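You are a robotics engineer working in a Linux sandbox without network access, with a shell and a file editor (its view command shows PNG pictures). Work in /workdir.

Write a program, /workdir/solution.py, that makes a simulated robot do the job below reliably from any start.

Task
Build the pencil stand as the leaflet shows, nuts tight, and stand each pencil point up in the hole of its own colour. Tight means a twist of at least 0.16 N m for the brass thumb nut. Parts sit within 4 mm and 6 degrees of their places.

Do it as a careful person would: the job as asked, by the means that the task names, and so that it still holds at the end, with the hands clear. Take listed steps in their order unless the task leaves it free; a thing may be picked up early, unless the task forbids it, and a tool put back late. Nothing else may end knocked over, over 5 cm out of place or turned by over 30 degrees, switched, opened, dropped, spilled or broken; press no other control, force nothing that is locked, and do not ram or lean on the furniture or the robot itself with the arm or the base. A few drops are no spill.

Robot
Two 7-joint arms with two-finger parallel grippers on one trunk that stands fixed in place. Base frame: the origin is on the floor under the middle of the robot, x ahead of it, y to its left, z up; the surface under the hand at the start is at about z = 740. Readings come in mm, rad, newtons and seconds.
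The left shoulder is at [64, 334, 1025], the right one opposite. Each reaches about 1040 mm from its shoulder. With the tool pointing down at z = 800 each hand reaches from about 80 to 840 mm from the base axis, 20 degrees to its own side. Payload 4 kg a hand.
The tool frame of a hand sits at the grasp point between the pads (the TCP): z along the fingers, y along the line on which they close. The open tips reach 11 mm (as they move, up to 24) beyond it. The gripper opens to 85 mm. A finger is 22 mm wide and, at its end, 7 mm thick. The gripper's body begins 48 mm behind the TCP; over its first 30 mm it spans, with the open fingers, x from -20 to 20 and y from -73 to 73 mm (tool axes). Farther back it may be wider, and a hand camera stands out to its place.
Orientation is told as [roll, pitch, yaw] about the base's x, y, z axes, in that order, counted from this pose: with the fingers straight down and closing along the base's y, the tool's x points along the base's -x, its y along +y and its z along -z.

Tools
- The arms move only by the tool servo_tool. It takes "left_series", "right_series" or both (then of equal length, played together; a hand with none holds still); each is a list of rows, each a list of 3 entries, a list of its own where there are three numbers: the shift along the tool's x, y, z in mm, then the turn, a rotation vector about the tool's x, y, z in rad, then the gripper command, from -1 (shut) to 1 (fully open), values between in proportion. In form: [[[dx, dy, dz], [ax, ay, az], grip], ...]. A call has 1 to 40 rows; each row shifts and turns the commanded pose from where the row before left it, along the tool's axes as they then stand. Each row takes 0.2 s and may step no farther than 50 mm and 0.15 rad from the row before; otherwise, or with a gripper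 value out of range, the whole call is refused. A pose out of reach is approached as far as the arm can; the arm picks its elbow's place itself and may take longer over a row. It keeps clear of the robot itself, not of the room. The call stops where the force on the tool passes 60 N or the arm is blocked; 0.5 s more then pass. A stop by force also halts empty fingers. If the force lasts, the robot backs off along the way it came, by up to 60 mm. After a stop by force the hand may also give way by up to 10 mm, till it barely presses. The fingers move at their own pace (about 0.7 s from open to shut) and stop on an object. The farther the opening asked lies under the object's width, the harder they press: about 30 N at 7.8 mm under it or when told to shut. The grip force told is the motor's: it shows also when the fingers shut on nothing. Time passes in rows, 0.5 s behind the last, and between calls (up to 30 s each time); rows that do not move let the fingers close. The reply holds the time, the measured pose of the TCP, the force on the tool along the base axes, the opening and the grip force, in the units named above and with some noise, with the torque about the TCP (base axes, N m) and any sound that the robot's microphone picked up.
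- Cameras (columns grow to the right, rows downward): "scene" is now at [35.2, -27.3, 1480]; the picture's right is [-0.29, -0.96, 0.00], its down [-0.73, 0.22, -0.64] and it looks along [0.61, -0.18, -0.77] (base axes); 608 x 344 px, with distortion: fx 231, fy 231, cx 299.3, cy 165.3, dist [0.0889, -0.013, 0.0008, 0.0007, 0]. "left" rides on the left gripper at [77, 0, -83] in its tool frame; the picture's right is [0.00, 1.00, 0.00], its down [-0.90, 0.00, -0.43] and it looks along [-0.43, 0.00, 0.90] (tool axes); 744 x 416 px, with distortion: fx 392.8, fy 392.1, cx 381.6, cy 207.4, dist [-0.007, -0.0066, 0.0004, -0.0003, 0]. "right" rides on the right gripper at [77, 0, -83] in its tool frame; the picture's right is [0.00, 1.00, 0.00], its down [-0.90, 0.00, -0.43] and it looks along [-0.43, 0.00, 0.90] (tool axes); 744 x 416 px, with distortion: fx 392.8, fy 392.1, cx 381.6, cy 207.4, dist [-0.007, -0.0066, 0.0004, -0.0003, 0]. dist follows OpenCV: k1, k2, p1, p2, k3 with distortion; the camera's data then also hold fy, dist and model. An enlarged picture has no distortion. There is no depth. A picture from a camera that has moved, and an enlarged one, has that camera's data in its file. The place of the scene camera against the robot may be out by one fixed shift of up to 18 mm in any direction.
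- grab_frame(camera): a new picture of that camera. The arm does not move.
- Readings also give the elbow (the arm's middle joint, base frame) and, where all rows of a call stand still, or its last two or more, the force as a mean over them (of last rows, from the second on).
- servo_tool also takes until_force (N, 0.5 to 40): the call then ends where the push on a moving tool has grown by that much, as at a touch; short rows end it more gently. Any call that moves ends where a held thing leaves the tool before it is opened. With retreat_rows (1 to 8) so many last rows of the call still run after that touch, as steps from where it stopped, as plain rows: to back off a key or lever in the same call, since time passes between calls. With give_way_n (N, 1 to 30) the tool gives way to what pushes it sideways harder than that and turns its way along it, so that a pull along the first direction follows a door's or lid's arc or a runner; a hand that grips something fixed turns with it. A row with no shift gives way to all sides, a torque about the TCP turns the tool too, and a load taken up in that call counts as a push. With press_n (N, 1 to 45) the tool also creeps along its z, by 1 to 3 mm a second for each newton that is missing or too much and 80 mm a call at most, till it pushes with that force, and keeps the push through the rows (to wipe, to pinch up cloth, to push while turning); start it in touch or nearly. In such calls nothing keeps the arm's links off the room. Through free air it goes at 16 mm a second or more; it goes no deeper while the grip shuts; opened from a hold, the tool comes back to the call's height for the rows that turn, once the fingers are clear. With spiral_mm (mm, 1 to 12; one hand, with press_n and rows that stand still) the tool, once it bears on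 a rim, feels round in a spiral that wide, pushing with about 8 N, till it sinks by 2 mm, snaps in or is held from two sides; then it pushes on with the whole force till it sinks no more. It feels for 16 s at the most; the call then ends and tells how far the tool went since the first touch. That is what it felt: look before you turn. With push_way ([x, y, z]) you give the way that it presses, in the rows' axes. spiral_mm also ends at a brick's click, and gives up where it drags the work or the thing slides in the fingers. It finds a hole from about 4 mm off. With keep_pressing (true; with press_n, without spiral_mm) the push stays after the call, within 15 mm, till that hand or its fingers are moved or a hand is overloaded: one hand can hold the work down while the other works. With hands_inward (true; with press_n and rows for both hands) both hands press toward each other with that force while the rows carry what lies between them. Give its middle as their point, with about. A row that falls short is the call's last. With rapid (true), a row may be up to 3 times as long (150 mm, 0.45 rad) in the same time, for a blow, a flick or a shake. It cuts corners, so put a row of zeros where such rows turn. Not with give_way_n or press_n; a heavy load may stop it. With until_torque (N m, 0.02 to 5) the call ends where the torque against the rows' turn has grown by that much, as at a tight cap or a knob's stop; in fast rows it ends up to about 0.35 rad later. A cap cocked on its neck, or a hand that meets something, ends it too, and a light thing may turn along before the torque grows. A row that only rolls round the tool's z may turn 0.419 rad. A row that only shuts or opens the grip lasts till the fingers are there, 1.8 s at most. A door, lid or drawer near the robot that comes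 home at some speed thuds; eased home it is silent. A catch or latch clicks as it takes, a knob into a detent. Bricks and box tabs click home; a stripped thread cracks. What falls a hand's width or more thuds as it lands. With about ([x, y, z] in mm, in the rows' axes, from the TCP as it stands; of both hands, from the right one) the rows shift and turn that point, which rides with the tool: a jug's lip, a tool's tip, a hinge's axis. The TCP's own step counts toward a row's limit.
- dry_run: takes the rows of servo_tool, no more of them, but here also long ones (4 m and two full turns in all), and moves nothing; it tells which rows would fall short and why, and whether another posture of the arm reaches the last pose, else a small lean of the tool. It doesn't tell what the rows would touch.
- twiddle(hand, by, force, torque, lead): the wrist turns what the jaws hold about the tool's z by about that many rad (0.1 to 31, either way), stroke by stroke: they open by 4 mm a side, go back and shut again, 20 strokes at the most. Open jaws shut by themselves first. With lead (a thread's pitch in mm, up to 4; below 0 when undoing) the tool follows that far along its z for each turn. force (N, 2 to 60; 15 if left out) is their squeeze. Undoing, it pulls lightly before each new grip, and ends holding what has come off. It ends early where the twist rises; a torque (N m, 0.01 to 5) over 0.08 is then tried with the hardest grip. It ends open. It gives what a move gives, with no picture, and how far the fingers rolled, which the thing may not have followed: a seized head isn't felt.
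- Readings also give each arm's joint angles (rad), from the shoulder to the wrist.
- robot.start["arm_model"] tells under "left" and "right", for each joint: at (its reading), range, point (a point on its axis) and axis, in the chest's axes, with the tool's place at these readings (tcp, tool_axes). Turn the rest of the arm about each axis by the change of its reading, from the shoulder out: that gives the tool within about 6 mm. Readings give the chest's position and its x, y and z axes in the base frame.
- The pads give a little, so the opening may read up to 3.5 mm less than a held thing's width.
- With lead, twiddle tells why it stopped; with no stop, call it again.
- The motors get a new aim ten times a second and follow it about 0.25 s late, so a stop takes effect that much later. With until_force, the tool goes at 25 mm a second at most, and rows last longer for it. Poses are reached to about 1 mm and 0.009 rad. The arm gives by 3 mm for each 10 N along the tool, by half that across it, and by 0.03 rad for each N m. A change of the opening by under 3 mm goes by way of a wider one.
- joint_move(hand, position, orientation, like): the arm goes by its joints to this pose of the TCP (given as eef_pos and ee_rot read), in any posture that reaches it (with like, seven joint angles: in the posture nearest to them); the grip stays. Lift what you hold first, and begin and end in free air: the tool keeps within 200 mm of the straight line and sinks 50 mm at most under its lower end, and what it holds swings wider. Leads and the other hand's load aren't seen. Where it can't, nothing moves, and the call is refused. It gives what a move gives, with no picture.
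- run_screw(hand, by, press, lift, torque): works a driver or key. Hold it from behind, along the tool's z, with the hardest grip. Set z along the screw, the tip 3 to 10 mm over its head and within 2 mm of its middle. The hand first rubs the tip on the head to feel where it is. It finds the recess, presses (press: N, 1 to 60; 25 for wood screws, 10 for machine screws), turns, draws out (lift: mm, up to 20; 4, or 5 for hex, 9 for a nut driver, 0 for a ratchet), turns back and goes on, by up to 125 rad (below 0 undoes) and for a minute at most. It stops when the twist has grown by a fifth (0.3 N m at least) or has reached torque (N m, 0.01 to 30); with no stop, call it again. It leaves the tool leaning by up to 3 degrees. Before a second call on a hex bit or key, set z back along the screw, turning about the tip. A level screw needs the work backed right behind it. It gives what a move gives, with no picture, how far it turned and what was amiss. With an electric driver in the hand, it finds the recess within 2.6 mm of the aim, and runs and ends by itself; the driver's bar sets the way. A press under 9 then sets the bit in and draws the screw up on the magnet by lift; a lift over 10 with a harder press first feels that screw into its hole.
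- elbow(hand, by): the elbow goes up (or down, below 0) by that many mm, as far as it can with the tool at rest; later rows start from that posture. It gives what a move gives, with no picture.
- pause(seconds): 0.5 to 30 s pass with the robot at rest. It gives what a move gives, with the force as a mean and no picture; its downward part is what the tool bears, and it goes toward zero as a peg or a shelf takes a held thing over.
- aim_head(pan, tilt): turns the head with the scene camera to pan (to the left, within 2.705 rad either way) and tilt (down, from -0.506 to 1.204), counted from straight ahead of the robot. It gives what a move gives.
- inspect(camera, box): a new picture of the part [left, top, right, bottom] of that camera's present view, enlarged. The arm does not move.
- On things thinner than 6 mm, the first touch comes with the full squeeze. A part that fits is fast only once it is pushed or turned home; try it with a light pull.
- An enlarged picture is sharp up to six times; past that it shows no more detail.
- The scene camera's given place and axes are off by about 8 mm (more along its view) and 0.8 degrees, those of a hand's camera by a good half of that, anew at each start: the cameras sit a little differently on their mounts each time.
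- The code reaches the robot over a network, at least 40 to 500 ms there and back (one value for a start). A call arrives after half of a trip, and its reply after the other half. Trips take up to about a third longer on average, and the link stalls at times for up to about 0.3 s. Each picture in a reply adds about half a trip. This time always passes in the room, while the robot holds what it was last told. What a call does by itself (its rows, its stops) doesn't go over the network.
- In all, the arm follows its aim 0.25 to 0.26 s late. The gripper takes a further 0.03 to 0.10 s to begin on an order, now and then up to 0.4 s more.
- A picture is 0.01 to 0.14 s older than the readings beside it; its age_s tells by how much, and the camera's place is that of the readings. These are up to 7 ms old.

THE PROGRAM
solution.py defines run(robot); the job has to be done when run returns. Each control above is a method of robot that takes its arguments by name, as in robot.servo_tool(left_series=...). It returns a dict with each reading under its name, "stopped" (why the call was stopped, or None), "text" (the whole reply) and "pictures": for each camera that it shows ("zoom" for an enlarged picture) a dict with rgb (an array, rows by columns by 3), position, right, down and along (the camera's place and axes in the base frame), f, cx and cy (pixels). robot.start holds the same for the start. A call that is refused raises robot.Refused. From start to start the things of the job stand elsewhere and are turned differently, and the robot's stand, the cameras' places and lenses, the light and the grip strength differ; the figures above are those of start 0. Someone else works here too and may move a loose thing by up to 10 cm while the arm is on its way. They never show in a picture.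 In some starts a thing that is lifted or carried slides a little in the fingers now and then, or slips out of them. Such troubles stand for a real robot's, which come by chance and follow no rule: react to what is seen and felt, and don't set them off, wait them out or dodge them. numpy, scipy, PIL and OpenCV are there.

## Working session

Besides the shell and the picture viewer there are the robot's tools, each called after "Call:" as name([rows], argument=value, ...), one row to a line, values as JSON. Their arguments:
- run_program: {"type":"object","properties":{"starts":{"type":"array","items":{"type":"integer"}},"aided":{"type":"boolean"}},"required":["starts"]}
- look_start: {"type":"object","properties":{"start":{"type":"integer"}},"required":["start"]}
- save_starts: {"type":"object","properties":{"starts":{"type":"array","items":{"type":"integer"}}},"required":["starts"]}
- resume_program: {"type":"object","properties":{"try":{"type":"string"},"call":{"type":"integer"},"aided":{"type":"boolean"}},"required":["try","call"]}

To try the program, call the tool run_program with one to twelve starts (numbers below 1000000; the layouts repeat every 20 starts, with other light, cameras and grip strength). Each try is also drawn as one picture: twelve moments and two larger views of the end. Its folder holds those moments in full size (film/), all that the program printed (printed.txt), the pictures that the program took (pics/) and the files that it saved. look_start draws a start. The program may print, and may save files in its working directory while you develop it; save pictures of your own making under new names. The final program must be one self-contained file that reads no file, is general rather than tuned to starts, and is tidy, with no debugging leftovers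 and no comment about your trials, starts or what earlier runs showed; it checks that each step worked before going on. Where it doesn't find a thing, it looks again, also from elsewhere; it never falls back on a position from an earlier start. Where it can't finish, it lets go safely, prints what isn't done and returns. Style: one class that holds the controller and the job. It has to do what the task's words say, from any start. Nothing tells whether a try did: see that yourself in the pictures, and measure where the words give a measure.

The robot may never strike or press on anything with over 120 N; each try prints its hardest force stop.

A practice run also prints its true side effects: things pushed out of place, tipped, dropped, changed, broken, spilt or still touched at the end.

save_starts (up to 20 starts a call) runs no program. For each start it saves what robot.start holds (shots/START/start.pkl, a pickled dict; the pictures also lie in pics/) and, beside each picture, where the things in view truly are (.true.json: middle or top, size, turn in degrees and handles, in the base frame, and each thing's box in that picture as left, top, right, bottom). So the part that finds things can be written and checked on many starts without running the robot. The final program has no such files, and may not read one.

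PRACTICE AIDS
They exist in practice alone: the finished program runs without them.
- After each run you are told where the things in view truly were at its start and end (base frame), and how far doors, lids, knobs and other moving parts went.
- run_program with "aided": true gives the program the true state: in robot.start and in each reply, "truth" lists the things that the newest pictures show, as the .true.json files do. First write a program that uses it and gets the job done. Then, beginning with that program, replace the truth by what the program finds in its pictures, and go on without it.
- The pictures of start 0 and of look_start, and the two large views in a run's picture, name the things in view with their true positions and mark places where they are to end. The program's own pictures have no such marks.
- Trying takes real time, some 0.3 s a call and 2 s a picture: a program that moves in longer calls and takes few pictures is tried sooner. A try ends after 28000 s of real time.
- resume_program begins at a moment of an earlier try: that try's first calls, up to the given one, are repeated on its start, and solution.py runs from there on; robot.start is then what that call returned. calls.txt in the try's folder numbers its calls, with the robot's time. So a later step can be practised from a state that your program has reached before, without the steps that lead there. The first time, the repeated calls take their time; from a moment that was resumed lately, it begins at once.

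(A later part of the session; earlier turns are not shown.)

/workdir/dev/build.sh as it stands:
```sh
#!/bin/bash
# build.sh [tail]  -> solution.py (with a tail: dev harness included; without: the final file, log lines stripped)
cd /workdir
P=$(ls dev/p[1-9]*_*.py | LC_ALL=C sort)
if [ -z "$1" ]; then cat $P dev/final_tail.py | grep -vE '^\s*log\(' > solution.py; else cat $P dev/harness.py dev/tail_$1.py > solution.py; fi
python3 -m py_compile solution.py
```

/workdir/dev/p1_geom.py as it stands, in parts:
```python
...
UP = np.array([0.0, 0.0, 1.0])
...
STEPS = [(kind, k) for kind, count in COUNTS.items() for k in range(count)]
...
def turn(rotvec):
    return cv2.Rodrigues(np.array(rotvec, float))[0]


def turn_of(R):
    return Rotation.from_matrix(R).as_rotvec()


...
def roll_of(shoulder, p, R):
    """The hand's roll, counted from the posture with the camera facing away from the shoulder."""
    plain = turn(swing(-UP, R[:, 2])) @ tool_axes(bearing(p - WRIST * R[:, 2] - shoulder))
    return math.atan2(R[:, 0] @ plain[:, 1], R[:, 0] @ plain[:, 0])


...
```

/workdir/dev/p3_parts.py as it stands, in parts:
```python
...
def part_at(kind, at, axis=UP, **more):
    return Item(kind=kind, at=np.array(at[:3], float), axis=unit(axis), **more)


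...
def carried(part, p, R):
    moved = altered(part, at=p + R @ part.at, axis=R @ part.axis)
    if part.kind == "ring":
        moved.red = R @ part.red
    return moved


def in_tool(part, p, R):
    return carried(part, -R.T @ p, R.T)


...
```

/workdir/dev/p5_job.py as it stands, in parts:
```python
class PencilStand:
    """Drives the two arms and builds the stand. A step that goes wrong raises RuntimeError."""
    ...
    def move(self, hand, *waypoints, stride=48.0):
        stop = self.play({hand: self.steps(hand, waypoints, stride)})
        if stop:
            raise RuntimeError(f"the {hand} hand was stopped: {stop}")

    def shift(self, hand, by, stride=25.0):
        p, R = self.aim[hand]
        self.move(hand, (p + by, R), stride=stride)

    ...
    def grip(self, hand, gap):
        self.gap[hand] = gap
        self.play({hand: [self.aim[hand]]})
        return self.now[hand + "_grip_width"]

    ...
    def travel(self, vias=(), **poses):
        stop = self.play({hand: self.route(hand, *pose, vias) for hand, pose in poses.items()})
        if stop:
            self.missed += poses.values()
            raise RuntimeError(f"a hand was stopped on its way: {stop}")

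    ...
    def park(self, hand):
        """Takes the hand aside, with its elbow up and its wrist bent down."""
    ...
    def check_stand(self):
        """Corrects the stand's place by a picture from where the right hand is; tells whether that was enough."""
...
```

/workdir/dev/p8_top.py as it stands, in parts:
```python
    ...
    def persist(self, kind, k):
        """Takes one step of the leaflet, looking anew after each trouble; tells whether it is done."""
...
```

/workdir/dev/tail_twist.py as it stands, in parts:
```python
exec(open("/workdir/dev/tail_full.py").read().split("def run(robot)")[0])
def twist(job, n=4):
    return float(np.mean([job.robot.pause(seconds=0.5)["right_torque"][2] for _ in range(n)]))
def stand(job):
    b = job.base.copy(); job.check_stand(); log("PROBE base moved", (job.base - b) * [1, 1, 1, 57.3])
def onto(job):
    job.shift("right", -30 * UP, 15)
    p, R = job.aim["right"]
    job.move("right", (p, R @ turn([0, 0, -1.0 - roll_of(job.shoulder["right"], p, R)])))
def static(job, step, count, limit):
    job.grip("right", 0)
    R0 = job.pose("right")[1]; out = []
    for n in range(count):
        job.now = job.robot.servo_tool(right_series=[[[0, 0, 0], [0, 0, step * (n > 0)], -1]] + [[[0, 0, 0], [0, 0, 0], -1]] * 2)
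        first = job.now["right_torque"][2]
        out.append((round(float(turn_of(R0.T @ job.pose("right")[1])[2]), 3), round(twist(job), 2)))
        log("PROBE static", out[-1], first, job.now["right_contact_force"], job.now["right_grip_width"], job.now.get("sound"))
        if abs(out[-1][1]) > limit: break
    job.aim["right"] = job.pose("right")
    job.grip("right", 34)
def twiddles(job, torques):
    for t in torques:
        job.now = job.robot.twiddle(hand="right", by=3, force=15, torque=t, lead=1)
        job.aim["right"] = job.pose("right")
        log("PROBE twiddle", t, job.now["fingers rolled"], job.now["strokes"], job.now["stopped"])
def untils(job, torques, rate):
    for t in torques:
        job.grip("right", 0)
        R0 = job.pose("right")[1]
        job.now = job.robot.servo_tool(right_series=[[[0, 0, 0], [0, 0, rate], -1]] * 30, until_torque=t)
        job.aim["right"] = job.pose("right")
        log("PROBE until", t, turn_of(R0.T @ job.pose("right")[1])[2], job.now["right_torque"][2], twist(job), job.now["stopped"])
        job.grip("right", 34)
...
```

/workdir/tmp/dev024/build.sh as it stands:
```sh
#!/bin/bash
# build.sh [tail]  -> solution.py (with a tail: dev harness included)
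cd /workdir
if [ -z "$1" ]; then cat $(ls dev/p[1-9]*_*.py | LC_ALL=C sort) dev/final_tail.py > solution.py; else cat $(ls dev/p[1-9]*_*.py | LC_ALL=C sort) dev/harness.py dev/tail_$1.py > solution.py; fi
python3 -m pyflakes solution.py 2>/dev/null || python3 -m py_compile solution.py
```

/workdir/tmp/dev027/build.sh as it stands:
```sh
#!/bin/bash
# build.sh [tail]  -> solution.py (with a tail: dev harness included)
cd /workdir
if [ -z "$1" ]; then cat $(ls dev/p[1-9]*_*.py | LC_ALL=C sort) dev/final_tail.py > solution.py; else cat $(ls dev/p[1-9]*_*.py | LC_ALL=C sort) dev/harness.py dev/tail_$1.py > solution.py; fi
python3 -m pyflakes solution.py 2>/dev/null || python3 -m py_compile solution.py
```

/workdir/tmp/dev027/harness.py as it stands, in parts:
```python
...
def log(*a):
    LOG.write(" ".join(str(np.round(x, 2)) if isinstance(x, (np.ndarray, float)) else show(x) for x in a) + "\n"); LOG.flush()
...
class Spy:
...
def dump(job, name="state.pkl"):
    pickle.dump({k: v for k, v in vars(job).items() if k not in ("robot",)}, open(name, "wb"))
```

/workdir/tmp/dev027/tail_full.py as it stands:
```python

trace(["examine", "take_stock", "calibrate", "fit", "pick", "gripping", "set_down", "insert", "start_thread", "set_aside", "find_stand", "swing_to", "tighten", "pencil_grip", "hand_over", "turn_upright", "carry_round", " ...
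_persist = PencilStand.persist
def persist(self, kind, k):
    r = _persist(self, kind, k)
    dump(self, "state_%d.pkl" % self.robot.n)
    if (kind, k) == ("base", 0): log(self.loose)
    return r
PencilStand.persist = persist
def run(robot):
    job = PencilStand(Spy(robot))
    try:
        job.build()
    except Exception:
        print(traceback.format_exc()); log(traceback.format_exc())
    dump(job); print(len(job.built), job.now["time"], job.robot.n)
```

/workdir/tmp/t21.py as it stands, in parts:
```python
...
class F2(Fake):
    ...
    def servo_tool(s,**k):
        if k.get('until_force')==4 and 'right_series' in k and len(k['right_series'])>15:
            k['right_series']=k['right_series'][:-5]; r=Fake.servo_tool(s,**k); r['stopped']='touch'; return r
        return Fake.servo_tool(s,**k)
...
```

```bash
cd /workdir; grep -h -E "PROBE|TWIDDLE" runs/030_start76/log.txt | cut -c1-200; echo; grep -h -E "PROBE|TWIDDLE" runs/030_start77/log.txt | cut -c1-200
```

```text
TWIDDLE 14.49 0.32
TWIDDLE 30.19 1.01
TWIDDLE 36.7 1.71
PROBE static [0.00, -0.04] -0.03 [-3.00, 0.70, 0.20] 22.9 None
PROBE static [0.04, 0.10] 0.12 [-0.30, 1.60, 2.50] 22.9 None
PROBE static [0.09, 0.11] 0.21 [0.70, 1.10, -0.50] 22.9 None
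PROBE static [0.14, 0.10] 0.15 [-0.90, -0.20, -0.30] 23.0 None
PROBE static [0.19, 0.14] 0.24 [-0.50, -0.80, -0.50] 23.4 None
PROBE static [0.24, 0.10] 0.17 [-2.60, 0.00, -0.10] 23.4 None
PROBE static [0.29, 0.09] 0.14 [0.70, 0.50, -0.10] 23.8 None
PROBE static [0.34, 0.10] 0.21 [-0.60, 0.00, -0.80] 23.8 None
PROBE static [0.39, 0.10] 0.13 [-0.70, 0.40, 0.90] 24.0 None
PROBE static [0.45, -0.02] 0.09 [0.20, -0.60, 0.60] 24.0 None
PROBE static [0.50, 0.07] 0.1 [-0.10, -0.40, 1.00] 24.0 None
PROBE static [0.54, 0.04] 0.13 [-1.00, 1.30, 0.40] 24.0 None
PROBE static [0.60, 0.01] 0.13 [-1.00, -1.40, 0.20] 23.8 None
PROBE static [0.65, -0.01] 0.03 [-2.50, 0.80, -0.60] 23.8 None
PROBE static [0.70, -0.01] 0.0 [-0.70, 1.50, 1.00] 23.1 None
PROBE static [0.75, -0.02] -0.02 [-0.80, -0.40, 0.10] 23.1 None
PROBE static [0.80, -0.08] -0.04 [0.60, -0.10, -0.30] 22.7 None
PROBE static [0.84, 0.00] 0.02 [0.20, 0.50, 0.20] 22.4 None
PROBE static [0.89, 0.08] 0.16 [-0.50, 0.80, 0.60] 22.4 None
PROBE static [0.94, 0.11] 0.22 [0.10, -0.80, 0.20] 23.0 None
PROBE static [0.99, 0.12] 0.21 [-0.50, -1.20, 0.40] 23.0 None
PROBE static [1.04, 0.13] 0.16 [0.40, -0.20, 0.40] 23.0 None
PROBE static [1.09, 0.11] 0.26 [-0.50, 0.00, -0.30] 23.4 None
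PROBE static [1.15, 0.09] 0.13 [-0.30, 0.00, 0.60] 23.4 None
PROBE static [1.19, 0.08] 0.18 [0.60, -0.90, -0.70] 23.4 None
PROBE static [1.24, 0.05] 0.09 [0.10, 0.00, 0.10] 24.3 None
PROBE static [1.29, 0.08] 0.12 [0.40, 0.40, 0.90] 24.3 None
PROBE static [1.34, 0.03] 0.12 [0.20, -0.80, 0.00] 24.3 None
PROBE static [1.39, -0.01] 0.13 [-0.20, 0.00, 1.80] 24.3 None
PROBE static [1.45, 0.00] 0.01 [-0.40, -0.30, -0.20] 23.4 None
PROBE base moved [ 0.37 -0.64 -0.    0.05]
TWIDDLE 14.84 0.08
TWIDDLE 30.54 0.88
TWIDDLE 37.73 0.62
PROBE twiddle 0.22 0.02 2 the twist at the wrist rose to the torque asked for
PROBE twiddle 0.22 0.02 2 the twist at the wrist rose to the torque asked for
PROBE twiddle 0.3 3.0 2 None
PROBE twiddle 0.4 3.0 3 None
PROBE static [-0.00, -0.09] -0.1 [0.20, -0.70, 0.60] 22.3 None
PROBE static [0.02, 0.03] 0.06 [-0.90, -0.40, 2.50] 22.0 None
PROBE static [0.03, 0.07] 0.16 [0.80, -0.50, 2.70] 22.0 None
PROBE static [0.06, 0.13] 0.2 [0.10, 0.00, 0.00] 22.4 None
PROBE static [0.07, 0.14] 0.19 [0.20, 0.10, -0.10] 22.4 None
PROBE base moved [ 0.53 -0.11  0.   -0.18]
TWIDDLE 14.49 -1.39
TWIDDLE 30.19 -1.79
TWIDDLE 35.17 -1.09
PROBE until 0.12 0.15 -0.18 -0.03 stopped in row 9 (right hand): the torque grew by the amount asked; the commanded pose is now the measured one
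PROBE until 0.16 0.01 -0.17 -0.03 stopped in row 3 (right hand): the torque grew by the amount asked; the commanded pose is now the measured one
PROBE until 0.2 0.01 -0.09 -0.0 stopped in row 3 (right hand): the torque grew by the amount asked; the commanded pose is now the measured one
PROBE until 0.25 0.04 -0.11 0.01 stopped in row 3 (right hand): the torque grew by the amount asked; the commanded pose is now the measured one
PROBE until 0.3 0.03 0.0 0.0 stopped in row 3 (right hand): the torque grew by the amount asked; the commanded pose is now the measured one
PROBE until 0.3 0.03 -0.01 0.04 stopped in row 3 (right hand): the torque grew by the amount asked; the commanded pose is now the measured one
PROBE until 0.35 0.6 0.09 -0.02 None
PROBE base moved [ 0.02 -0.82 -0.   -0.19]

TWIDDLE 14.66 -0.76
TWIDDLE 30.37 -0.46
TWIDDLE 35.78 -0.7
PROBE static [0.00, -0.00] 0.05 [-0.30, 0.70, 0.80] 23.9 None
PROBE static [0.05, 0.01] 0.07 [-0.30, -0.60, -0.40] 23.5 None
PROBE static [0.10, 0.00] 0.01 [0.80, 0.90, -3.20] 23.5 None
PROBE static [0.15, -0.04] -0.05 [-1.60, -1.60, -0.90] 23.2 None
PROBE static [0.20, -0.09] -0.1 [2.50, -0.50, 0.20] 22.8 None
PROBE static [0.24, 0.02] 0.11 [1.40, -0.40, -1.30] 22.1 None
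PROBE static [0.29, 0.07] 0.1 [-0.90, -0.40, 1.10] 21.7 None
PROBE static [0.34, 0.08] 0.12 [-0.50, -0.20, 2.40] 21.7 None
PROBE static [0.40, 0.10] 0.23 [-0.60, -2.20, 3.10] 22.5 None
PROBE static [0.44, 0.05] 0.25 [-0.80, 0.00, 0.60] 22.5 None
PROBE static [0.49, 0.10] 0.26 [-2.90, -0.60, -0.40] 22.5 None
PROBE static [0.54, 0.16] 0.24 [-3.40, 0.20, -1.00] 22.5 None
PROBE static [0.59, 0.09] 0.21 [0.70, -0.30, 0.10] 22.5 None
PROBE static [0.63, 0.14] 0.4 [0.60, 0.40, 0.30] 22.5 None
PROBE static [0.69, 0.15] 0.26 [-0.60, -1.50, -0.50] 22.5 None
PROBE static [0.74, 0.26] 0.48 [0.30, -0.90, -0.50] 23.0 None
PROBE static [0.79, 0.17] 0.33 [-1.30, -0.60, -0.20] 23.0 None
PROBE static [0.84, 0.22] 0.19 [-0.30, -0.70, 0.00] 23.4 None
PROBE static [0.89, 0.18] 0.34 [-0.90, -1.30, -2.20] 23.4 None
PROBE static [0.94, 0.17] 0.34 [-1.30, -2.70, 0.50] 23.4 None
PROBE static [0.99, 0.17] 0.2 [-2.70, -4.90, 0.00] 23.7 None
PROBE static [1.04, 0.14] 0.29 [-1.80, -2.50, -0.60] 23.7 None
PROBE static [1.09, 0.12] 0.29 [-0.40, -0.80, 0.20] 24.1 None
PROBE static [1.14, 0.17] 0.22 [0.10, -2.50, 0.20] 24.1 None
PROBE static [1.20, 0.09] 0.04 [2.60, -0.90, 3.40] 24.1 None
PROBE static [1.24, 0.09] 0.16 [0.60, -0.50, 2.70] 24.1 None
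PROBE static [1.29, -0.01] 0.15 [-0.30, -1.20, 2.30] 24.1 None
PROBE static [1.34, 0.03] 0.12 [1.10, -1.90, 3.40] 23.5 None
PROBE static [1.39, -0.02] 0.02 [1.20, -3.10, 2.10] 23.5 None
PROBE static [1.45, -0.09] -0.02 [-0.40, -2.90, 1.90] 23.2 None
PROBE base moved [-0.2   1.04 -0.   -2.19]
TWIDDLE 14.84 0.18
TWIDDLE 30.54 1.78
TWIDDLE 35.25 -0.79
PROBE twiddle 0.22 0.02 2 the twist at the wrist rose to the torque asked for
PROBE twiddle 0.22 0.02 2 the twist at the wrist rose to the torque asked for
PROBE twiddle 0.3 0.02 2 the twist at the wrist rose to the torque asked for
PROBE twiddle 0.4 0.02 2 the twist at the wrist rose to the torque asked for
PROBE static [0.00, 0.08] 0.09 [-1.10, 0.40, -0.30] 22.3 None
PROBE static [0.01, 0.18] 0.33 [0.50, -0.10, -0.40] 22.3 None
PROBE static [0.03, 0.13] 0.43 [-3.20, -0.20, 1.40] 22.3 None
PROBE static [0.05, 0.22] 0.39 [-3.30, 1.00, 0.60] 22.3 None
PROBE static [0.07, 0.15] 0.32 [-0.70, -0.80, -0.10] 22.3 None
PROBE base moved [ 0.19  0.18 -0.01 -0.33]
TWIDDLE 14.84 0.56
TWIDDLE 30.37 0.64
TWIDDLE 36.22 0.62
PROBE until 0.12 0.17 0.0 0.0 stopped in row 10 (right hand): the torque grew by the amount asked; the commanded pose is now the measured one
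PROBE until 0.16 0.01 -0.16 0.0 stopped in row 3 (right hand): the torque grew by the amount asked; the commanded pose is now the measured one
PROBE until 0.2 0.02 -0.2 -0.06 stopped in row 3 (right hand): the torque grew by the amount asked; the commanded pose is now the measured one
PROBE until 0.25 0.06 -0.08 -0.05 stopped in row 4 (right hand): the torque grew by the amount asked; the commanded pose is now the measured one
PROBE until 0.3 0.02 -0.15 0.0 stopped in row 3 (right hand): the torque grew by the amount asked; the commanded pose is now the measured one
PROBE until 0.3 0.01 -0.05 0.0 stopped in row 3 (right hand): the torque grew by the amount asked; the commanded pose is now the measured one
PROBE until 0.35 0.03 -0.13 -0.02 stopped in row 3 (right hand): the torque grew by the amount asked; the commanded pose is now the measured one
PROBE base moved [-0.11  0.44 -0.   -0.11]
```

```bash
cd /workdir; python3 - <<'EOF'
s=open('dev/tail_twist.py').read()
s=s.split("def run(robot)")[0]+'''
def pulses(job, step, count):
    """single rows, read at once"""
    job.grip("right", 0)
    R0 = job.pose("right")[1]
    for n in range(count):
        job.now = job.robot.servo_tool(right_series=[[[0, 0, 0], [0, 0, step], -1]])
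        log("PROBE pulse", round(float(turn_of(R0.T @ job.pose("right")[1])[2]), 3) * 1000, job.now["right_torque"][2], job.now["right_grip_width"])
    job.aim["right"] = job.pose("right")
    job.grip("right", 34)
def run(robot):
    job = PencilStand(Spy(robot)); poses = []
    try:
        for kind, k in STEPS[:8]:
            if not job.persist(kind, k):
                print("FAILED", kind, k); break
            if kind == "nut":
                poses.append(in_tool(part_at("nut", job.aim["right"][0]), job.base[:3], turn(job.base[3] * UP))); poses[-1].R = job.aim["right"][1]
        for k, pose in enumerate(poses):
            job.travel(right=(carried(pose, job.base[:3], turn(job.base[3] * UP)).at, pose.R)); onto(job)
            log("PROBE nut", k)
            if k == 0:
                job.now = job.robot.twiddle(hand="right", by=-0.5, force=15, torque=0.16, lead=-1); job.aim["right"] = job.pose("right")
                log("PROBE undo", job.now["fingers rolled"], job.now["strokes"], job.now["stopped"]); job.grip("right", 34)
                twiddles(job, (0.22, 0.22)); pulses(job, -0.005, 12); twiddles(job, (0.22,))
            if k == 1:
                untils(job, (0.16, 0.16), -0.01); twiddles(job, (0.22, 0.22)); untils(job, (0.2, 0.12), -0.01); twiddles(job, (0.22,))
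            if k == 2:
                twiddles(job, (0.22,)); pulses(job, -0.02, 8); pulses(job, 0.02, 16); twiddles(job, (0.22,))
            job.shift("right", 30 * UP, 15); stand(job)
        job.park("right")
    except Exception:
        print(traceback.format_exc()); log(traceback.format_exc())
    dump(job); print(len(job.built), job.now["time"], job.robot.n)
'''
open('dev/tail_twist.py','w').write(s)
EOF
dev/build.sh twist; grep -n "def in_tool" -A8 dev/p1_geom.py; grep -n "def carried" -A8 dev/p1_geom.py; grep -n "def find_ring" -A28 dev/p3_parts.py
```

```text
241:def find_ring(views, centre, half):
242-    """The ring in a list, if the views show it within half (mm) of centre or above that."""
243-    for rise in (0, 55):
244-        sightings = [(*find_wheel(view, "ring", centre + rise * UP, half), view) for view in views]
245-        for _, wheel, best in sorted(sightings, key=itemgetter(0))[:-3:-1]:
246-            ring = fit_ring([v for v in views if v is best or in_sight(v, part_at("ring", wheel))], wheel)
247-            if ring.score > 0.3:
248-                return [ring]
249-    return []
250-
251-
252-def find_parts(views, kind, centre, half, known=()):
253-    """The parts of a kind on which the views agree, best first, leaving out what lies in known parts."""
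254-    if kind == "ring":
255-        return find_ring(views, np.r_[centre[:2], max(centre[2], TABLE + 24)], half)
256-    layers = np.arange(TABLE + 3, TABLE + 130, 5.0)
257-    grid = floor_plan(np.r_[centre[:2], 0], half, 5.0)[None] + layers[:, None, None, None] * UP
258-    votes, shown = votes_for(views, kind, grid, hidden=[patch for part in known for patch in lookalikes(kind, part)])
259-    solid = (votes >= 2) & (votes > 0.55 * shown)
260-    for part in known:
261-        solid[solid] = distance_to(part, grid[solid]) > 5
262-    found = []
263-    for blob in blobs(solid):
264-        points, weights = grid[blob], (votes[blob] / shown[blob]) ** 4
265-        if len(points) * 125 < 0.25 * math.pi * RADIUS[kind] ** 2 * LENGTH[kind]:
266-            break
267-        middle = np.average(points, 0, weights)
268-        axes = [level(rad(a)) for a in range(0, 180, 45)] if kind == "nut" else \
269-            [np.linalg.eigh(np.cov(points.T, aweights=weights))[1][:, 2]]  File "solution.py", line 1945
    exec(open("/workdir/dev/tail_full.py").read().split("
                                                        ^
SyntaxError: unterminated string literal (detected at line 1945)
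```

```bash
cd /workdir; python3 - <<'EOF'
s=open('dev/tail_twist.py').read()
rest=s[s.index("\ndef pulses"):]
head='''exec(open("/workdir/dev/tail_full.py").read().split("def run(robot)")[0])
def twist(job, n=4):
    return float(np.mean([job.robot.pause(seconds=0.5)["right_torque"][2] for _ in range(n)]))
def stand(job):
    b = job.base.copy(); job.check_stand(); log("PROBE base moved", (job.base - b) * [1, 1, 1, 57.3])
def onto(job):
    job.shift("right", -30 * UP, 15)
    p, R = job.aim["right"]
    job.move("right", (p, R @ turn([0, 0, -roll_of(job.shoulder["right"], p, R)])))
def twiddles(job, torques):
    for t in torques:
        job.now = job.robot.twiddle(hand="right", by=3, force=15, torque=t, lead=1)
        job.aim["right"] = job.pose("right")
        log("PROBE twiddle", t, job.now["fingers rolled"], job.now["strokes"], job.now["stopped"])
def untils(job, torques, rate):
    for t in torques:
        job.grip("right", 0)
        R0 = job.pose("right")[1]
        job.now = job.robot.servo_tool(right_series=[[[0, 0, 0], [0, 0, rate], -1]] * 20, until_torque=t)
        job.aim["right"] = job.pose("right")
        log("PROBE until", t, turn_of(R0.T @ job.pose("right")[1])[2] * 1000, job.now["right_torque"][2], job.now["stopped"])
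        job.grip("right", 34)
'''
open('dev/tail_twist.py','w').write(head+rest)
EOF
grep -n "def in_tool" -A8 dev/p*.py; grep -n "def carried" -A8 dev/p*.py; grep -n "def fit_ring" -A22 dev/p3_parts.py; grep -n "def underside" -A6 dev/p*.py; dev/build.sh twist
```

```text
dev/p3_parts.py:29:def in_tool(part, p, R):
dev/p3_parts.py-30-    return carried(part, -R.T @ p, R.T)
dev/p3_parts.py-31-
dev/p3_parts.py-32-
dev/p3_parts.py-33-def across(axis):
dev/p3_parts.py-34-    u = unit(np.cross(axis, [0.3, 0.5, 0.1]))
dev/p3_parts.py-35-    return u, np.cross(axis, u)
dev/p3_parts.py-36-
dev/p3_parts.py-37-
dev/p3_parts.py:22:def carried(part, p, R):
dev/p3_parts.py-23-    moved = altered(part, at=p + R @ part.at, axis=R @ part.axis)
dev/p3_parts.py-24-    if part.kind == "ring":
dev/p3_parts.py-25-        moved.red = R @ part.red
dev/p3_parts.py-26-    return moved
dev/p3_parts.py-27-
dev/p3_parts.py-28-
dev/p3_parts.py-29-def in_tool(part, p, R):
dev/p3_parts.py-30-    return carried(part, -R.T @ p, R.T)
220:def fit_ring(views, wheel):
221-    """The ring, level or not, whose painted fields lie as the views show them near the wheel's pose, with a score."""
222-    fields = np.vstack([around(0, r, wheel[3] + np.radians(np.arange(10, -350, -10))) for r in (47, 66)])
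223-    paints = np.tile(np.repeat(list(PAINTS.values()), 3, 0), (2, 1))
224-    random, mean = np.random.default_rng(0), np.r_[wheel[:3], 0, 0, 0]
225-    spread = np.diag([15, 15, 20, 0.25, 0.25, 0.1]) ** 2
226-    for _ in range(20):
227-        poses, cost = random.multivariate_normal(mean, spread, 1000), 0.0
228-        points = poses[:, None, :3] + fields @ Rotation.from_rotvec(-poses[:, 3:]).as_matrix()
229-        for view in views:
230-            pixels = project(view, points)
231-            gaps = np.minimum(colour_gap(sample(view.image, pixels) * view.camera.gain, paints), 0.6)
232-            cost += np.where(shows(view, pixels), gaps, 0.36).mean(1) / len(views)
233-        best = poses[cost.argsort()[:40]]
234-        mean, spread = best.mean(0), 0.3 * spread + np.cov(best.T)
235-    R = turn(mean[3:])
236-    ring = part_at("ring", mean[:3] - 4 * R[:, 2], R[:, 2], red=R @ level(wheel[3]))
237-    ring, share = fit_part(views, ring, 4, 0.1, (4, 2, 1, 0.6))
238-    return altered(ring, score=share * (cost.min() < 0.33))
239-
240-
241-def find_ring(views, centre, half):
242-    """The ring in a list, if the views show it within half (mm) of centre or above that."""
dev/p3_parts.py:12:def underside(part):
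dev/p3_parts.py-13-    upright, collar = abs(part.axis[2]), NUT_COLLAR * (part.kind == "nut" and part.axis[2] > 0.95)
dev/p3_parts.py-14-    lying = math.sqrt(max(1 - upright ** 2, 0))
dev/p3_parts.py-15-    return part.at[2] - collar - upright * LENGTH[part.kind] / 2 - lying * RADIUS[part.kind]
dev/p3_parts.py-16-
dev/p3_parts.py-17-
dev/p3_parts.py-18-def standing_on(kind, foot, **more):
```

```bash
cd /workdir; sed -i 's/            if ring.score > 0.3:/            if ring.score > 0.3 and ring.at[2] > TABLE - 15:/' dev/p3_parts.py; grep -n "TABLE - 15" dev/p3_parts.py; dev/build.sh twist
```

```text
247:            if ring.score > 0.3 and ring.at[2] > TABLE - 15:
```

Call:
run_program(starts=[76,77,79])

```text
start 76: the program ran to its end; ended at 1383 s after 466 calls; force stops 0; side effects: none; picture: runs/031_start76/film.png
truly, at the start (base frame, mm): stone stand base middle [626.0, -209.0, 786.0], turned -85.0 degrees; walnut spacer middle [778.0, -226.0, 765.0], turned 72.0 degrees; walnut spacer middle [510.0, -76.0, 765.0], turned -142.0 degrees; walnut spacer middle [766.0, -58.0, 765.0], turned -51.0 degrees; colour wheel ring middle [638.0, 160.0, 764.0], turned -15.0 degrees; teal brush cup middle [489.0, 100.0, 782.0], turned 81.0 degrees; signal red pencil middle [639.0, -511.0, 760.0], turned 178.0 degrees; bright orange pencil middle [646.0, -386.0, 760.0], turned 178.0 degrees; canary yellow pencil middle [641.0, -586.0, 760.0], turned -2.0 degrees; meadow green pencil middle [642.0, -436.0, 760.0], turned 178.0 degrees; lake teal pencil middle [648.0, -336.0, 760.0], turned 178.0 degrees; true blue pencil middle [643.0, -536.0, 760.0], turned -2.0 degrees; royal purple pencil middle [641.0, -461.0, 760.0], turned 178.0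 degrees; lotus pink pencil middle [638.0, -611.0, 760.0], turned 178.0 degrees; chalk white pencil middle [647.0, -411.0, 760.0], turned 178.0 degrees; mist grey pencil middle [638.0, -561.0, 760.0], turned 178.0 degrees
truly, at the end (base frame, mm): stone stand base middle [633.0, -199.0, 786.0], turned -88.0 degrees; walnut spacer middle [660.0, -222.0, 791.0], turned 82.0 degrees; walnut spacer middle [600.0, -209.0, 791.0], turned -154.0 degrees; walnut spacer middle [641.0, -163.0, 791.0], turned -52.0 degrees; colour wheel ring middle [633.0, -198.0, 820.0], turned 153.0 degrees; teal brush cup middle [489.0, 100.0, 782.0], turned 81.0 degrees; signal red pencil middle [639.0, -511.0, 760.0], turned 178.0 degrees; bright orange pencil middle [646.0, -386.0, 760.0], turned 178.0 degrees; canary yellow pencil middle [641.0, -586.0, 760.0], turned -2.0 degrees; meadow green pencil middle [642.0, -436.0, 760.0], turned 178.0 degrees; lake teal pencil middle [648.0, -336.0, 760.0], turned 178.0 degrees; true blue pencil middle [643.0, -536.0, 760.0], turned -2.0 degrees; royal purple pencil middle [641.0, -461.0, 760.0], turned 178.0 degrees; lotus pink pencil middle [638.0, -611.0, 760.0], turned 178.0 degrees; chalk white pencil middle [647.0, -411.0, 760.0], turned 178.0 degrees; mist grey pencil middle [638.0, -561.0, 760.0], turned 178.0 degrees
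Trouble with nut 1: the nut did not take its thread.
11 1383.0 466

start 77: the program ran to its end; ended at 1245 s after 324 calls; force stops 0; side effects: none; picture: runs/031_start77/film.png
truly, at the start (base frame, mm): stone stand base middle [573.0, -174.0, 786.0], turned -87.0 degrees; walnut spacer middle [688.0, -206.0, 765.0], turned -66.0 degrees; walnut spacer middle [733.0, -98.0, 765.0], turned -44.0 degrees; walnut spacer middle [434.0, -99.0, 765.0], turned 173.0 degrees; colour wheel ring middle [608.0, 158.0, 764.0], turned -20.0 degrees; teal brush cup middle [554.0, -53.0, 790.0], turned 76.0 degrees; signal red pencil middle [638.0, -503.0, 760.0], turned -173.0 degrees; bright orange pencil middle [625.0, -379.0, 760.0], turned -173.0 degrees; canary yellow pencil middle [651.0, -577.0, 760.0], turned 7.0 degrees; meadow green pencil middle [629.0, -428.0, 760.0], turned -173.0 degrees; lake teal pencil middle [619.0, -329.0, 760.0], turned -173.0 degrees; true blue pencil middle [645.0, -527.0, 760.0], turned 7.0 degrees; royal purple pencil middle [632.0, -453.0, 760.0], turned -173.0 degrees; lotus pink pencil middle [652.0, -602.0, 760.0], turned -173.0 degrees; chalk white pencil middle [630.0, -403.0, 760.0], turned -173.0 degrees; mist grey pencil middle [644.0, -552.0, 760.0], turned -173.0 degrees
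truly, at the end (base frame, mm): stone stand base middle [565.0, -191.0, 786.0], turned -55.0 degrees; walnut spacer middle [600.0, -197.0, 791.0], turned -22.0 degrees; walnut spacer middle [552.0, -157.0, 791.0], turned -13.0 degrees; walnut spacer middle [542.0, -218.0, 791.0], turned -162.0 degrees; colour wheel ring middle [564.0, -190.0, 820.0], turned 66.0 degrees; teal brush cup middle [554.0, -53.0, 790.0], turned 76.0 degrees; signal red pencil middle [638.0, -503.0, 760.0], turned -173.0 degrees; bright orange pencil middle [625.0, -379.0, 760.0], turned -173.0 degrees; canary yellow pencil middle [651.0, -577.0, 760.0], turned 7.0 degrees; meadow green pencil middle [629.0, -428.0, 760.0], turned -173.0 degrees; lake teal pencil middle [619.0, -329.0, 760.0], turned -173.0 degrees; true blue pencil middle [645.0, -527.0, 760.0], turned 7.0 degrees; royal purple pencil middle [632.0, -453.0, 760.0], turned -173.0 degrees; lotus pink pencil middle [652.0, -602.0, 760.0], turned -173.0 degrees; chalk white pencil middle [630.0, -403.0, 760.0], turned -173.0 degrees; mist grey pencil middle [644.0, -552.0, 760.0], turned -173.0 degrees
11 1244.4 324

start 79: the program ran to its end; ended at 1023 s after 281 calls; force stops 0; side effects: none; picture: runs/031_start79/film.png
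truly, at the start (base frame, mm): stone stand base middle [564.0, -239.0, 786.0], turned -85.0 degrees; walnut spacer middle [536.0, 13.0, 773.0], turned 117.0 degrees; walnut spacer middle [538.0, -83.0, 773.0], turned -28.0 degrees; walnut spacer middle [401.0, -33.0, 765.0], turned -83.0 degrees; colour wheel ring middle [620.0, 134.0, 764.0], turned -14.0 degrees; teal brush cup middle [584.0, -18.0, 790.0], turned -174.0 degrees; signal red pencil middle [621.0, -574.0, 760.0], turned -168.0 degrees; bright orange pencil middle [597.0, -451.0, 760.0], turned -168.0 degrees; canary yellow pencil middle [641.0, -646.0, 760.0], turned 12.0 degrees; meadow green pencil middle [605.0, -501.0, 760.0], turned -168.0 degrees; lake teal pencil middle [586.0, -402.0, 760.0], turned -168.0 degrees; true blue pencil middle [630.0, -597.0, 760.0], turned 12.0 degrees; royal purple pencil middle [610.0, -525.0, 760.0], turned -168.0 degrees; lotus pink pencil middle [644.0, -671.0, 760.0], turned -168.0 degrees; chalk white pencil middle [604.0, -475.0, 760.0], turned -168.0 degrees; mist grey pencil middle [631.0, -623.0, 760.0], turned -168.0 degrees
truly, at the end (base frame, mm): stone stand base middle [564.0, -239.0, 786.0], turned -85.0 degrees; walnut spacer middle [531.0, -252.0, 791.0], turned 121.0 degrees; walnut spacer middle [591.0, -263.0, 791.0], turned -40.0 degrees; walnut spacer middle [571.0, -205.0, 791.0], turned -100.0 degrees; colour wheel ring middle [564.0, -240.0, 820.0], turned 35.0 degrees; teal brush cup middle [584.0, -18.0, 790.0], turned -174.0 degrees; signal red pencil middle [621.0, -574.0, 760.0], turned -168.0 degrees; bright orange pencil middle [597.0, -451.0, 760.0], turned -168.0 degrees; canary yellow pencil middle [641.0, -646.0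, 760.0], turned 12.0 degrees; meadow green pencil middle [605.0, -501.0, 760.0], turned -168.0 degrees; lake teal pencil middle [586.0, -402.0, 760.0], turned -168.0 degrees; true blue pencil middle [630.0, -597.0, 760.0], turned 12.0 degrees; royal purple pencil middle [610.0, -525.0, 760.0], turned -168.0 degrees; lotus pink pencil middle [644.0, -671.0, 760.0], turned -168.0 degrees; chalk white pencil middle [604.0, -475.0, 760.0], turned -168.0 degrees; mist grey pencil middle [631.0, -623.0, 760.0], turned -168.0 degrees
11 1023.2 281
```

```bash
cd /workdir; for s in 76 77 79; do echo == $s; grep -h -E "PROBE|TWIDDLE" runs/031_start$s/log.txt | cut -c1-100 | awk '/pulse/{printf "(%d %s %s) ", $3,$4,$5; next} {print}'; done
```

```text
== 76
TWIDDLE 14.49 0.31
TWIDDLE 30.19 1.22
TWIDDLE 36.7 0.92
TWIDDLE 14.84 1.48
TWIDDLE 30.54 2.68
TWIDDLE 35.53 -0.38
TWIDDLE 14.49 1.11
TWIDDLE 30.19 0.71
TWIDDLE 35.61 0.42
PROBE nut 0
PROBE undo -0.19 2 the twist at the wrist rose to the torque asked for
PROBE twiddle 0.22 0.04 2 the twist at the wrist rose to the torque asked for
PROBE twiddle 0.22 0.02 2 the twist at the wrist rose to the torque asked for
(-6 -0.1 22.5) (-7 -0.06 22.5) (-14 -0.06 22.1) (-19 -0.12 22.1) (-26 -0.14 22.1) (-28 -0.03 22.1) (-34 -0.06 22.1) (-38 -0.11 22.1) (-44 -0.17 22.3) (-49 -0.14 22.3) (-54 -0.18 22.3) (-59 -0.17 22.3) PROBE twiddle 0.22 0.04 2 the twist at the wrist rose to the torque asked for
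PROBE base moved [ 0.2   0.25 -0.   -0.02]
PROBE nut 1
PROBE until 0.16 -198.03 -0.04 None
PROBE until 0.16 -23.01 0.1 stopped in row 4 (right hand): the torque grew by the amount asked; the 
PROBE twiddle 0.22 0.04 2 the twist at the wrist rose to the torque asked for
PROBE twiddle 0.22 0.02 2 the twist at the wrist rose to the torque asked for
PROBE until 0.2 -49.0 0.08 stopped in row 6 (right hand): the torque grew by the amount asked; the c
PROBE until 0.12 -2.0 0.06 stopped in row 3 (right hand): the torque grew by the amount asked; the c
PROBE twiddle 0.22 0.02 2 the twist at the wrist rose to the torque asked for
PROBE base moved [-0.06  0.08 -0.   -0.18]
PROBE nut 2
PROBE twiddle 0.22 0.04 2 the twist at the wrist rose to the torque asked for
(-10 -0.16 22.5) (-31 -0.25 22.5) (-50 -0.26 22.5) (-71 -0.13 22.5) (-90 -0.15 22.5) (-115 -0.09 22.5) (-129 -0.17 22.5) (-155 -0.15 22.5) (16 0.11 22.2) (33 0.1 21.9) (52 0.18 22.5) (68 0.16 22.5) (89 0.18 22.5) (112 0.24 22.5) (134 0.24 22.5) (150 0.25 22.5) (171 0.21 22.5) (190 0.27 22.5) (211 0.27 22.5) (229 0.24 22.5) (250 0.21 22.9) (267 0.3 22.9) (288 0.29 22.9) (307 0.28 22.9) PROBE twiddle 0.22 0.72 2 the twist at the wrist rose to the torque asked for
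PROBE base moved [-0.2  -0.11 -0.    0.03]
== 77
TWIDDLE 14.66 2.06
TWIDDLE 32.64 -0.37
TWIDDLE 35.78 -0.58
TWIDDLE 15.01 1.11
TWIDDLE 30.72 0.92
TWIDDLE 35.5 1.1
TWIDDLE 14.84 0.76
TWIDDLE 27.4 1.46
TWIDDLE 36.15 -0.5
PROBE nut 0
PROBE undo 0.0 2 the twist at the wrist rose to the torque asked for
PROBE twiddle 0.22 0.02 2 the twist at the wrist rose to the torque asked for
PROBE twiddle 0.22 0.02 2 the twist at the wrist rose to the torque asked for
(0 0.06 22.4) (-5 -0.08 22.4) (-9 -0.16 22.4) (-14 -0.02 22.4) (-18 -0.1 22.4) (-23 -0.17 22.4) (-28 -0.19 22.4) (-32 -0.07 22.4) (-37 -0.16 22.4) (-42 -0.18 22.4) (-50 -0.1 22.4) (-54 -0.19 22.4) PROBE twiddle 0.22 0.02 2 the twist at the wrist rose to the torque asked for
PROBE base moved [-1.02 -0.16  0.    0.54]
PROBE nut 1
PROBE until 0.16 -11.0 0.04 stopped in row 3 (right hand): the torque grew by the amount asked; the 
PROBE until 0.16 -11.98 0.06 stopped in row 3 (right hand): the torque grew by the amount asked; the
PROBE twiddle 0.22 0.02 2 the twist at the wrist rose to the torque asked for
PROBE twiddle 0.22 0.02 2 the twist at the wrist rose to the torque asked for
PROBE until 0.2 -0.02 -0.02 stopped in row 1 (right hand): the held thing left the tool; the command
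PROBE until 0.12 -198.96 0.01 None
PROBE twiddle 0.22 0.0 0 the jaws are shut, and hold nothing
PROBE base moved [ 0.13 -0.26 -0.    0.33]
PROBE nut 2
PROBE twiddle 0.22 0.04 2 the twist at the wrist rose to the torque asked for
(-14 -0.04 22.2) (-31 -0.03 22.2) (-47 -0.17 21.9) (-68 -0.25 22.3) (-84 -0.33 22.3) (-105 -0.3 22.3) (-126 -0.32 22.3) (-148 -0.19 22.3) (13 0.12 22.6) (33 0.27 22.1) (50 0.3 22.2) (70 0.36 22.2) (87 0.33 22.2) (106 0.21 22.2) (123 0.33 22.2) (146 0.34 22.2) (167 0.4 22.2) (188 0.31 22.2) (204 0.41 22.2) (221 0.43 22.2) (246 0.42 23.0) (261 0.38 23.0) (286 0.53 23.0) (302 0.48 23.0) PROBE twiddle 0.22 0.02 2 the twist at the wrist rose to the torque asked for
PROBE base moved [-0.64  0.99 -0.    0.  ]
== 79
TWIDDLE 14.84 0.25
TWIDDLE 30.54 1.94
TWIDDLE 35.29 -0.87
TWIDDLE 15.01 -0.2
TWIDDLE 30.72 1.19
TWIDDLE 35.67 1.09
TWIDDLE 14.84 1.06
TWIDDLE 30.54 3.36
TWIDDLE 35.53 -1.49
PROBE nut 0
PROBE undo -0.26 2 the twist at the wrist rose to the torque asked for
PROBE twiddle 0.22 0.02 2 the twist at the wrist rose to the torque asked for
PROBE twiddle 0.22 0.04 2 the twist at the wrist rose to the torque asked for
(2 -0.03 22.3) (-1 -0.19 22.3) (-5 -0.21 22.3) (-10 -0.21 22.3) (-14 -0.21 22.3) (-19 -0.22 22.3) (-22 -0.16 22.3) (-28 -0.3 22.3) (-38 -0.2 22.3) (-43 -0.19 22.3) (-47 -0.1 22.3) (-50 -0.23 22.3) PROBE twiddle 0.22 0.04 2 the twist at the wrist rose to the torque asked for
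PROBE base moved [-0.27  0.34 -0.    0.6 ]
PROBE nut 1
PROBE until 0.16 -32.03 0.11 stopped in row 5 (right hand): the torque grew by the amount asked; the
PROBE until 0.16 -8.0 0.11 stopped in row 3 (right hand): the torque grew by the amount asked; the c
PROBE twiddle 0.22 0.04 2 the twist at the wrist rose to the torque asked for
PROBE twiddle 0.22 0.04 2 the twist at the wrist rose to the torque asked for
PROBE until 0.2 -9.0 0.04 stopped in row 3 (right hand): the torque grew by the amount asked; the co
PROBE until 0.12 -4.99 0.07 stopped in row 3 (right hand): the torque grew by the amount asked; the 
PROBE twiddle 0.22 0.04 2 the twist at the wrist rose to the torque asked for
PROBE base moved [-0.58 -0.21 -0.   -0.86]
PROBE nut 2
PROBE twiddle 0.22 0.38 2 the twist at the wrist rose to the torque asked for
(-14 -0.16 22.0) (-40 -0.07 22.0) (-54 -0.12 22.0) (-77 -0.15 22.0) (-94 -0.06 22.0) (-117 -0.06 22.0) (-138 -0.13 22.0) (-157 -0.09 22.0) (13 0.11 22.2) (31 0.16 22.2) (52 0.13 22.2) (76 0.13 22.2) (90 0.14 22.2) (113 0.12 22.2) (134 0.21 22.2) (149 0.21 22.2) (170 0.2 22.2) (193 0.17 22.2) (211 0.22 22.2) (233 0.29 22.2) (251 0.27 22.2) (270 0.29 22.2) (287 0.32 22.2) (306 0.3 22.2) PROBE twiddle 0.22 0.02 2 the twist at the wrist rose to the torque asked for
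PROBE base moved [ 0.26 -0.16 -0.    0.98]
```

```bash
cd /workdir; grep -nE "STAND|twiddle|^> (fit|tighten|start_thread)|^!" runs/031_start77/log.txt | cut -c1-330 | head -50
```

```text
53:> fit [spacer, 0] 
86:STAND 0.97 [ 0.15  0.04 -0.    0.02]
102:STAND 0.95 [-0.13 -0.04 -0.   -0.04]
104:> fit [spacer, 1] 
139:STAND 0.96 [-0.11  0.19 -0.    0.03]
157:STAND 0.91 [ 0.14 -0.44 -0.    0.01]
159:> fit [spacer, 2] 
192:STAND 0.91 [ 0.04  0.25 -0.    0.02]
210:STAND 0.89 [-0.12 -0.23 -0.    0.04]
212:> fit [ring, 0] 
255:STAND 0.67 [ 0.35  0.95 -0.01  0.21]
257:> fit [nut, 0] 
286:> start_thread [0] 
290:STAND 0.57 [ 0.26 -0.36 -0.    0.2 ]
307:STAND 0.24 [0.18 0.18 0.   0.87]
321:FOUND STAND 0.65 [ 565.61 -191.18  825.25    2.7 ]
325:STAND 0.66 [ 0.59 -0.74 -0.   -0.74]
344:STAND 0.64 [ 0.15  0.11 -0.    0.12]
363:STAND 0.67 [-0.06 -0.04 -0.   -0.13]
378:> tighten [<nut [ 601.6 -198.6  834.2] [0. 0. 1.] 0>] 
379:  #160 t=443.2 twiddle {'hand': 'right', 'by': 31, 'force': 15, 'torque': 0.22, 'lead': 1.0} right p=[601.5, -197.7, 859.7] F=[0.2, 0.9, 0.2] T=[-0.02, 0.04, -0.01] w=34.7 ff=0.2 j=[0.6, 0.8, 0.7, 1.4, -0.6, 1.1, -2.9] {'fingers rolled': 14.661, 'strokes': 6}
386:  #163 t=514.7 twiddle {'hand': 'right', 'by': 31, 'force': 15, 'torque': 0.22, 'lead': 1.0} right p=[601.0, -197.8, 854.6] F=[1.5, 0.1, 0.1] T=[0.01, 0.0, 0.04] w=34.7 ff=0.1 j=[0.5, 0.8, 0.5, 1.4, -0.4, 1.0, -2.1] {'fingers rolled': 17.977, 'strokes': 6}
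389:  #164 t=541.7 twiddle {'hand': 'right', 'by': 31, 'force': 15, 'torque': 0.22, 'lead': 1.0} right p=[601.2, -196.9, 854.4] F=[-0.2, -0.3, -1.7] T=[0.02, 0.01, -0.02] w=34.7 ff=0.1 j=[0.4, 0.8, 0.3, 1.4, -0.2, 1.0, -1.4] {'stopped': 'the twist at the wrist rose to the torque asked for', 'fingers rolled': 3.142, 'strokes': 3}
395:STAND 0.66 [ 0.27 -0.04 -0.    0.5 ]
397:> fit [nut, 1] 
426:> start_thread [1] 
430:STAND 0.59 [ 0.47 -0.06 -0.   -0.81]
453:STAND 0.63 [-0.21 -0.11 -0.   -0.05]
468:> tighten [<nut [ 543.1 -219.1  834.2] [0. 0. 1.] 0>] 
469:  #196 t=661.7 twiddle {'hand': 'right', 'by': 31, 'force': 15, 'torque': 0.22, 'lead': 1.0} right p=[544.0, -218.3, 861.1] F=[-0.5, 0.0, 0.0] T=[-0.01, 0.04, 0.01] w=34.2 ff=0.1 j=[0.8, 0.8, 0.9, 1.6, -0.7, 1.1, -3.1] {'fingers rolled': 15.01, 'strokes': 6}
472:  #197 t=731.5 twiddle {'hand': 'right', 'by': 31, 'force': 15, 'torque': 0.22, 'lead': 1.0} right p=[543.4, -217.8, 858.4] F=[0.7, 0.2, -0.1] T=[0.03, -0.01, -0.01] w=34.2 ff=0.1 j=[0.8, 0.8, 1.0, 1.6, -0.7, 1.1, -3.1] {'fingers rolled': 15.708, 'strokes': 6}
475:  #198 t=769.4 twiddle {'hand': 'right', 'by': 31, 'force': 15, 'torque': 0.22, 'lead': 1.0} right p=[543.4, -218.0, 858.5] F=[-0.2, 0.6, 0.7] T=[0.02, 0.0, 0.02] w=34.2 ff=0.0 j=[0.5, 0.7, 0.4, 1.6, -0.3, 0.9, -1.3] {'stopped': 'the twist at the wrist rose to the torque asked for', 'fingers rolled': 4.782, 'strokes': 4}
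481:STAND 0.65 [-0.33 -0.01 -0.    0.88]
483:> fit [nut, 2] 
557:> start_thread [2] 
561:STAND 0.66 [-0.82  1.1  -0.   -0.22]
580:> tighten [<nut [ 553.7 -157.   834.2] [0. 0. 1.] 0>] 
581:  #240 t=908.7 twiddle {'hand': 'right', 'by': 31, 'force': 15, 'torque': 0.22, 'lead': 1.0} right p=[551.9, -157.9, 861.7] F=[0.0, -0.1, -0.1] T=[-0.01, 0.01, -0.01] w=34.6 ff=0.2 j=[0.8, 0.8, 0.9, 1.5, -0.7, 1.1, -2.9] {'fingers rolled': 14.835, 'strokes': 6}
584:  #241 t=970.6 twiddle {'hand': 'right', 'by': 31, 'force': 15, 'torque': 0.22, 'lead': 1.0} right p=[552.0, -158.0, 860.4] F=[0.0, -1.2, -0.3] T=[-0.02, -0.01, 0.02] w=34.6 ff=0.0 j=[0.8, 0.8, 0.8, 1.5, -0.6, 1.1, -3.0] {'fingers rolled': 12.566, 'strokes': 5}
587:  #242 t=1037.4 twiddle {'hand': 'right', 'by': 31, 'force': 15, 'torque': 0.22, 'lead': 1.0} right p=[552.2, -157.9, 857.8] F=[0.1, 0.1, 1.2] T=[0.0, 0.03, 0.0] w=33.4 ff=0.1 j=[1.0, 1.0, 1.3, 1.5, -1.0, 1.3, -2.6] {'stopped': 'the twist at the wrist rose to the torque asked for', 'fingers rolled': 8.744, 'strokes': 7}
593:STAND 0.56 [-0.77 -0.25 -0.    0.62]
601:  #248 t=1064.8 twiddle {'hand': 'right', 'by': -0.5, 'force': 15, 'torque': 0.16, 'lead': -1} right p=[598.7, -196.7, 854.9] F=[0.2, 0.0, -0.8] T=[-0.03, 0.05, 0.02] w=34.3 ff=0.0 j=[0.2, 0.8, -0.0, 1.4, 0.0, 1.0, -0.0] {'stopped': 'the twist at the wrist rose to the torque asked for', 'fingers rolled': 0.0, 'strokes': 2}
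606:  #250 t=1077.4 twiddle {'hand': 'right', 'by': 3, 'force': 15, 'torque': 0.22, 'lead': 1} right p=[598.7, -196.7, 855.0] F=[-0.7, 0.6, -0.5] T=[-0.02, -0.02, 0.02] w=34.3 ff=0.1 j=[0.2, 0.8, -0.0, 1.4, 0.0, 1.0, -0.0] {'stopped': 'the twist at the wrist rose to the torque asked for', 'fingers rolled': 0.017, 'strokes': 2}
608:PROBE twiddle 0.22 0.02 2 the twist at the wrist rose to the torque asked for
609:  #251 t=1089.0 twiddle {'hand': 'right', 'by': 3, 'force': 15, 'torque': 0.22, 'lead': 1} right p=[598.7, -196.7, 855.0] F=[1.1, 0.2, 0.2] T=[0.0, 0.0, -0.03] w=34.3 ff=0.1 j=[0.2, 0.8, 0.0, 1.4, 0.0, 1.0, -0.1] {'stopped': 'the twist at the wrist rose to the torque asked for', 'fingers rolled': 0.017, 'strokes': 2}
611:PROBE twiddle 0.22 0.02 2 the twist at the wrist rose to the torque asked for
640:  #266 t=1118.5 twiddle {'hand': 'right', 'by': 3, 'force': 15, 'torque': 0.22, 'lead': 1} right p=[598.6, -196.8, 854.7] F=[-0.2, -0.4, 0.5] T=[0.02, 0.0, -0.02] w=34.4 ff=0.0 j=[0.2, 0.8, -0.0, 1.4, 0.0, 1.0, -0.1] {'stopped': 'the twist at the wrist rose to the torque asked for', 'fingers rolled': 0.017, 'strokes': 2}
642:PROBE twiddle 0.22 0.02 2 the twist at the wrist rose to the torque asked for
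646:STAND 0.63 [-1.02 -0.16  0.    0.54]
667:  #278 t=1146.5 twiddle {'hand': 'right', 'by': 3, 'force': 15, 'torque': 0.22, 'lead': 1} right p=[541.6, -218.4, 859.1] F=[0.2, -0.2, -0.2] T=[0.03, 0.03, 0.0] w=34.7 ff=0.0 j=[0.1, 0.6, -0.2, 1.6, 0.1, 0.9, -0.1] {'stopped': 'the twist at the wrist rose to the torque asked for', 'fingers rolled': 0.017, 'strokes': 2}
```

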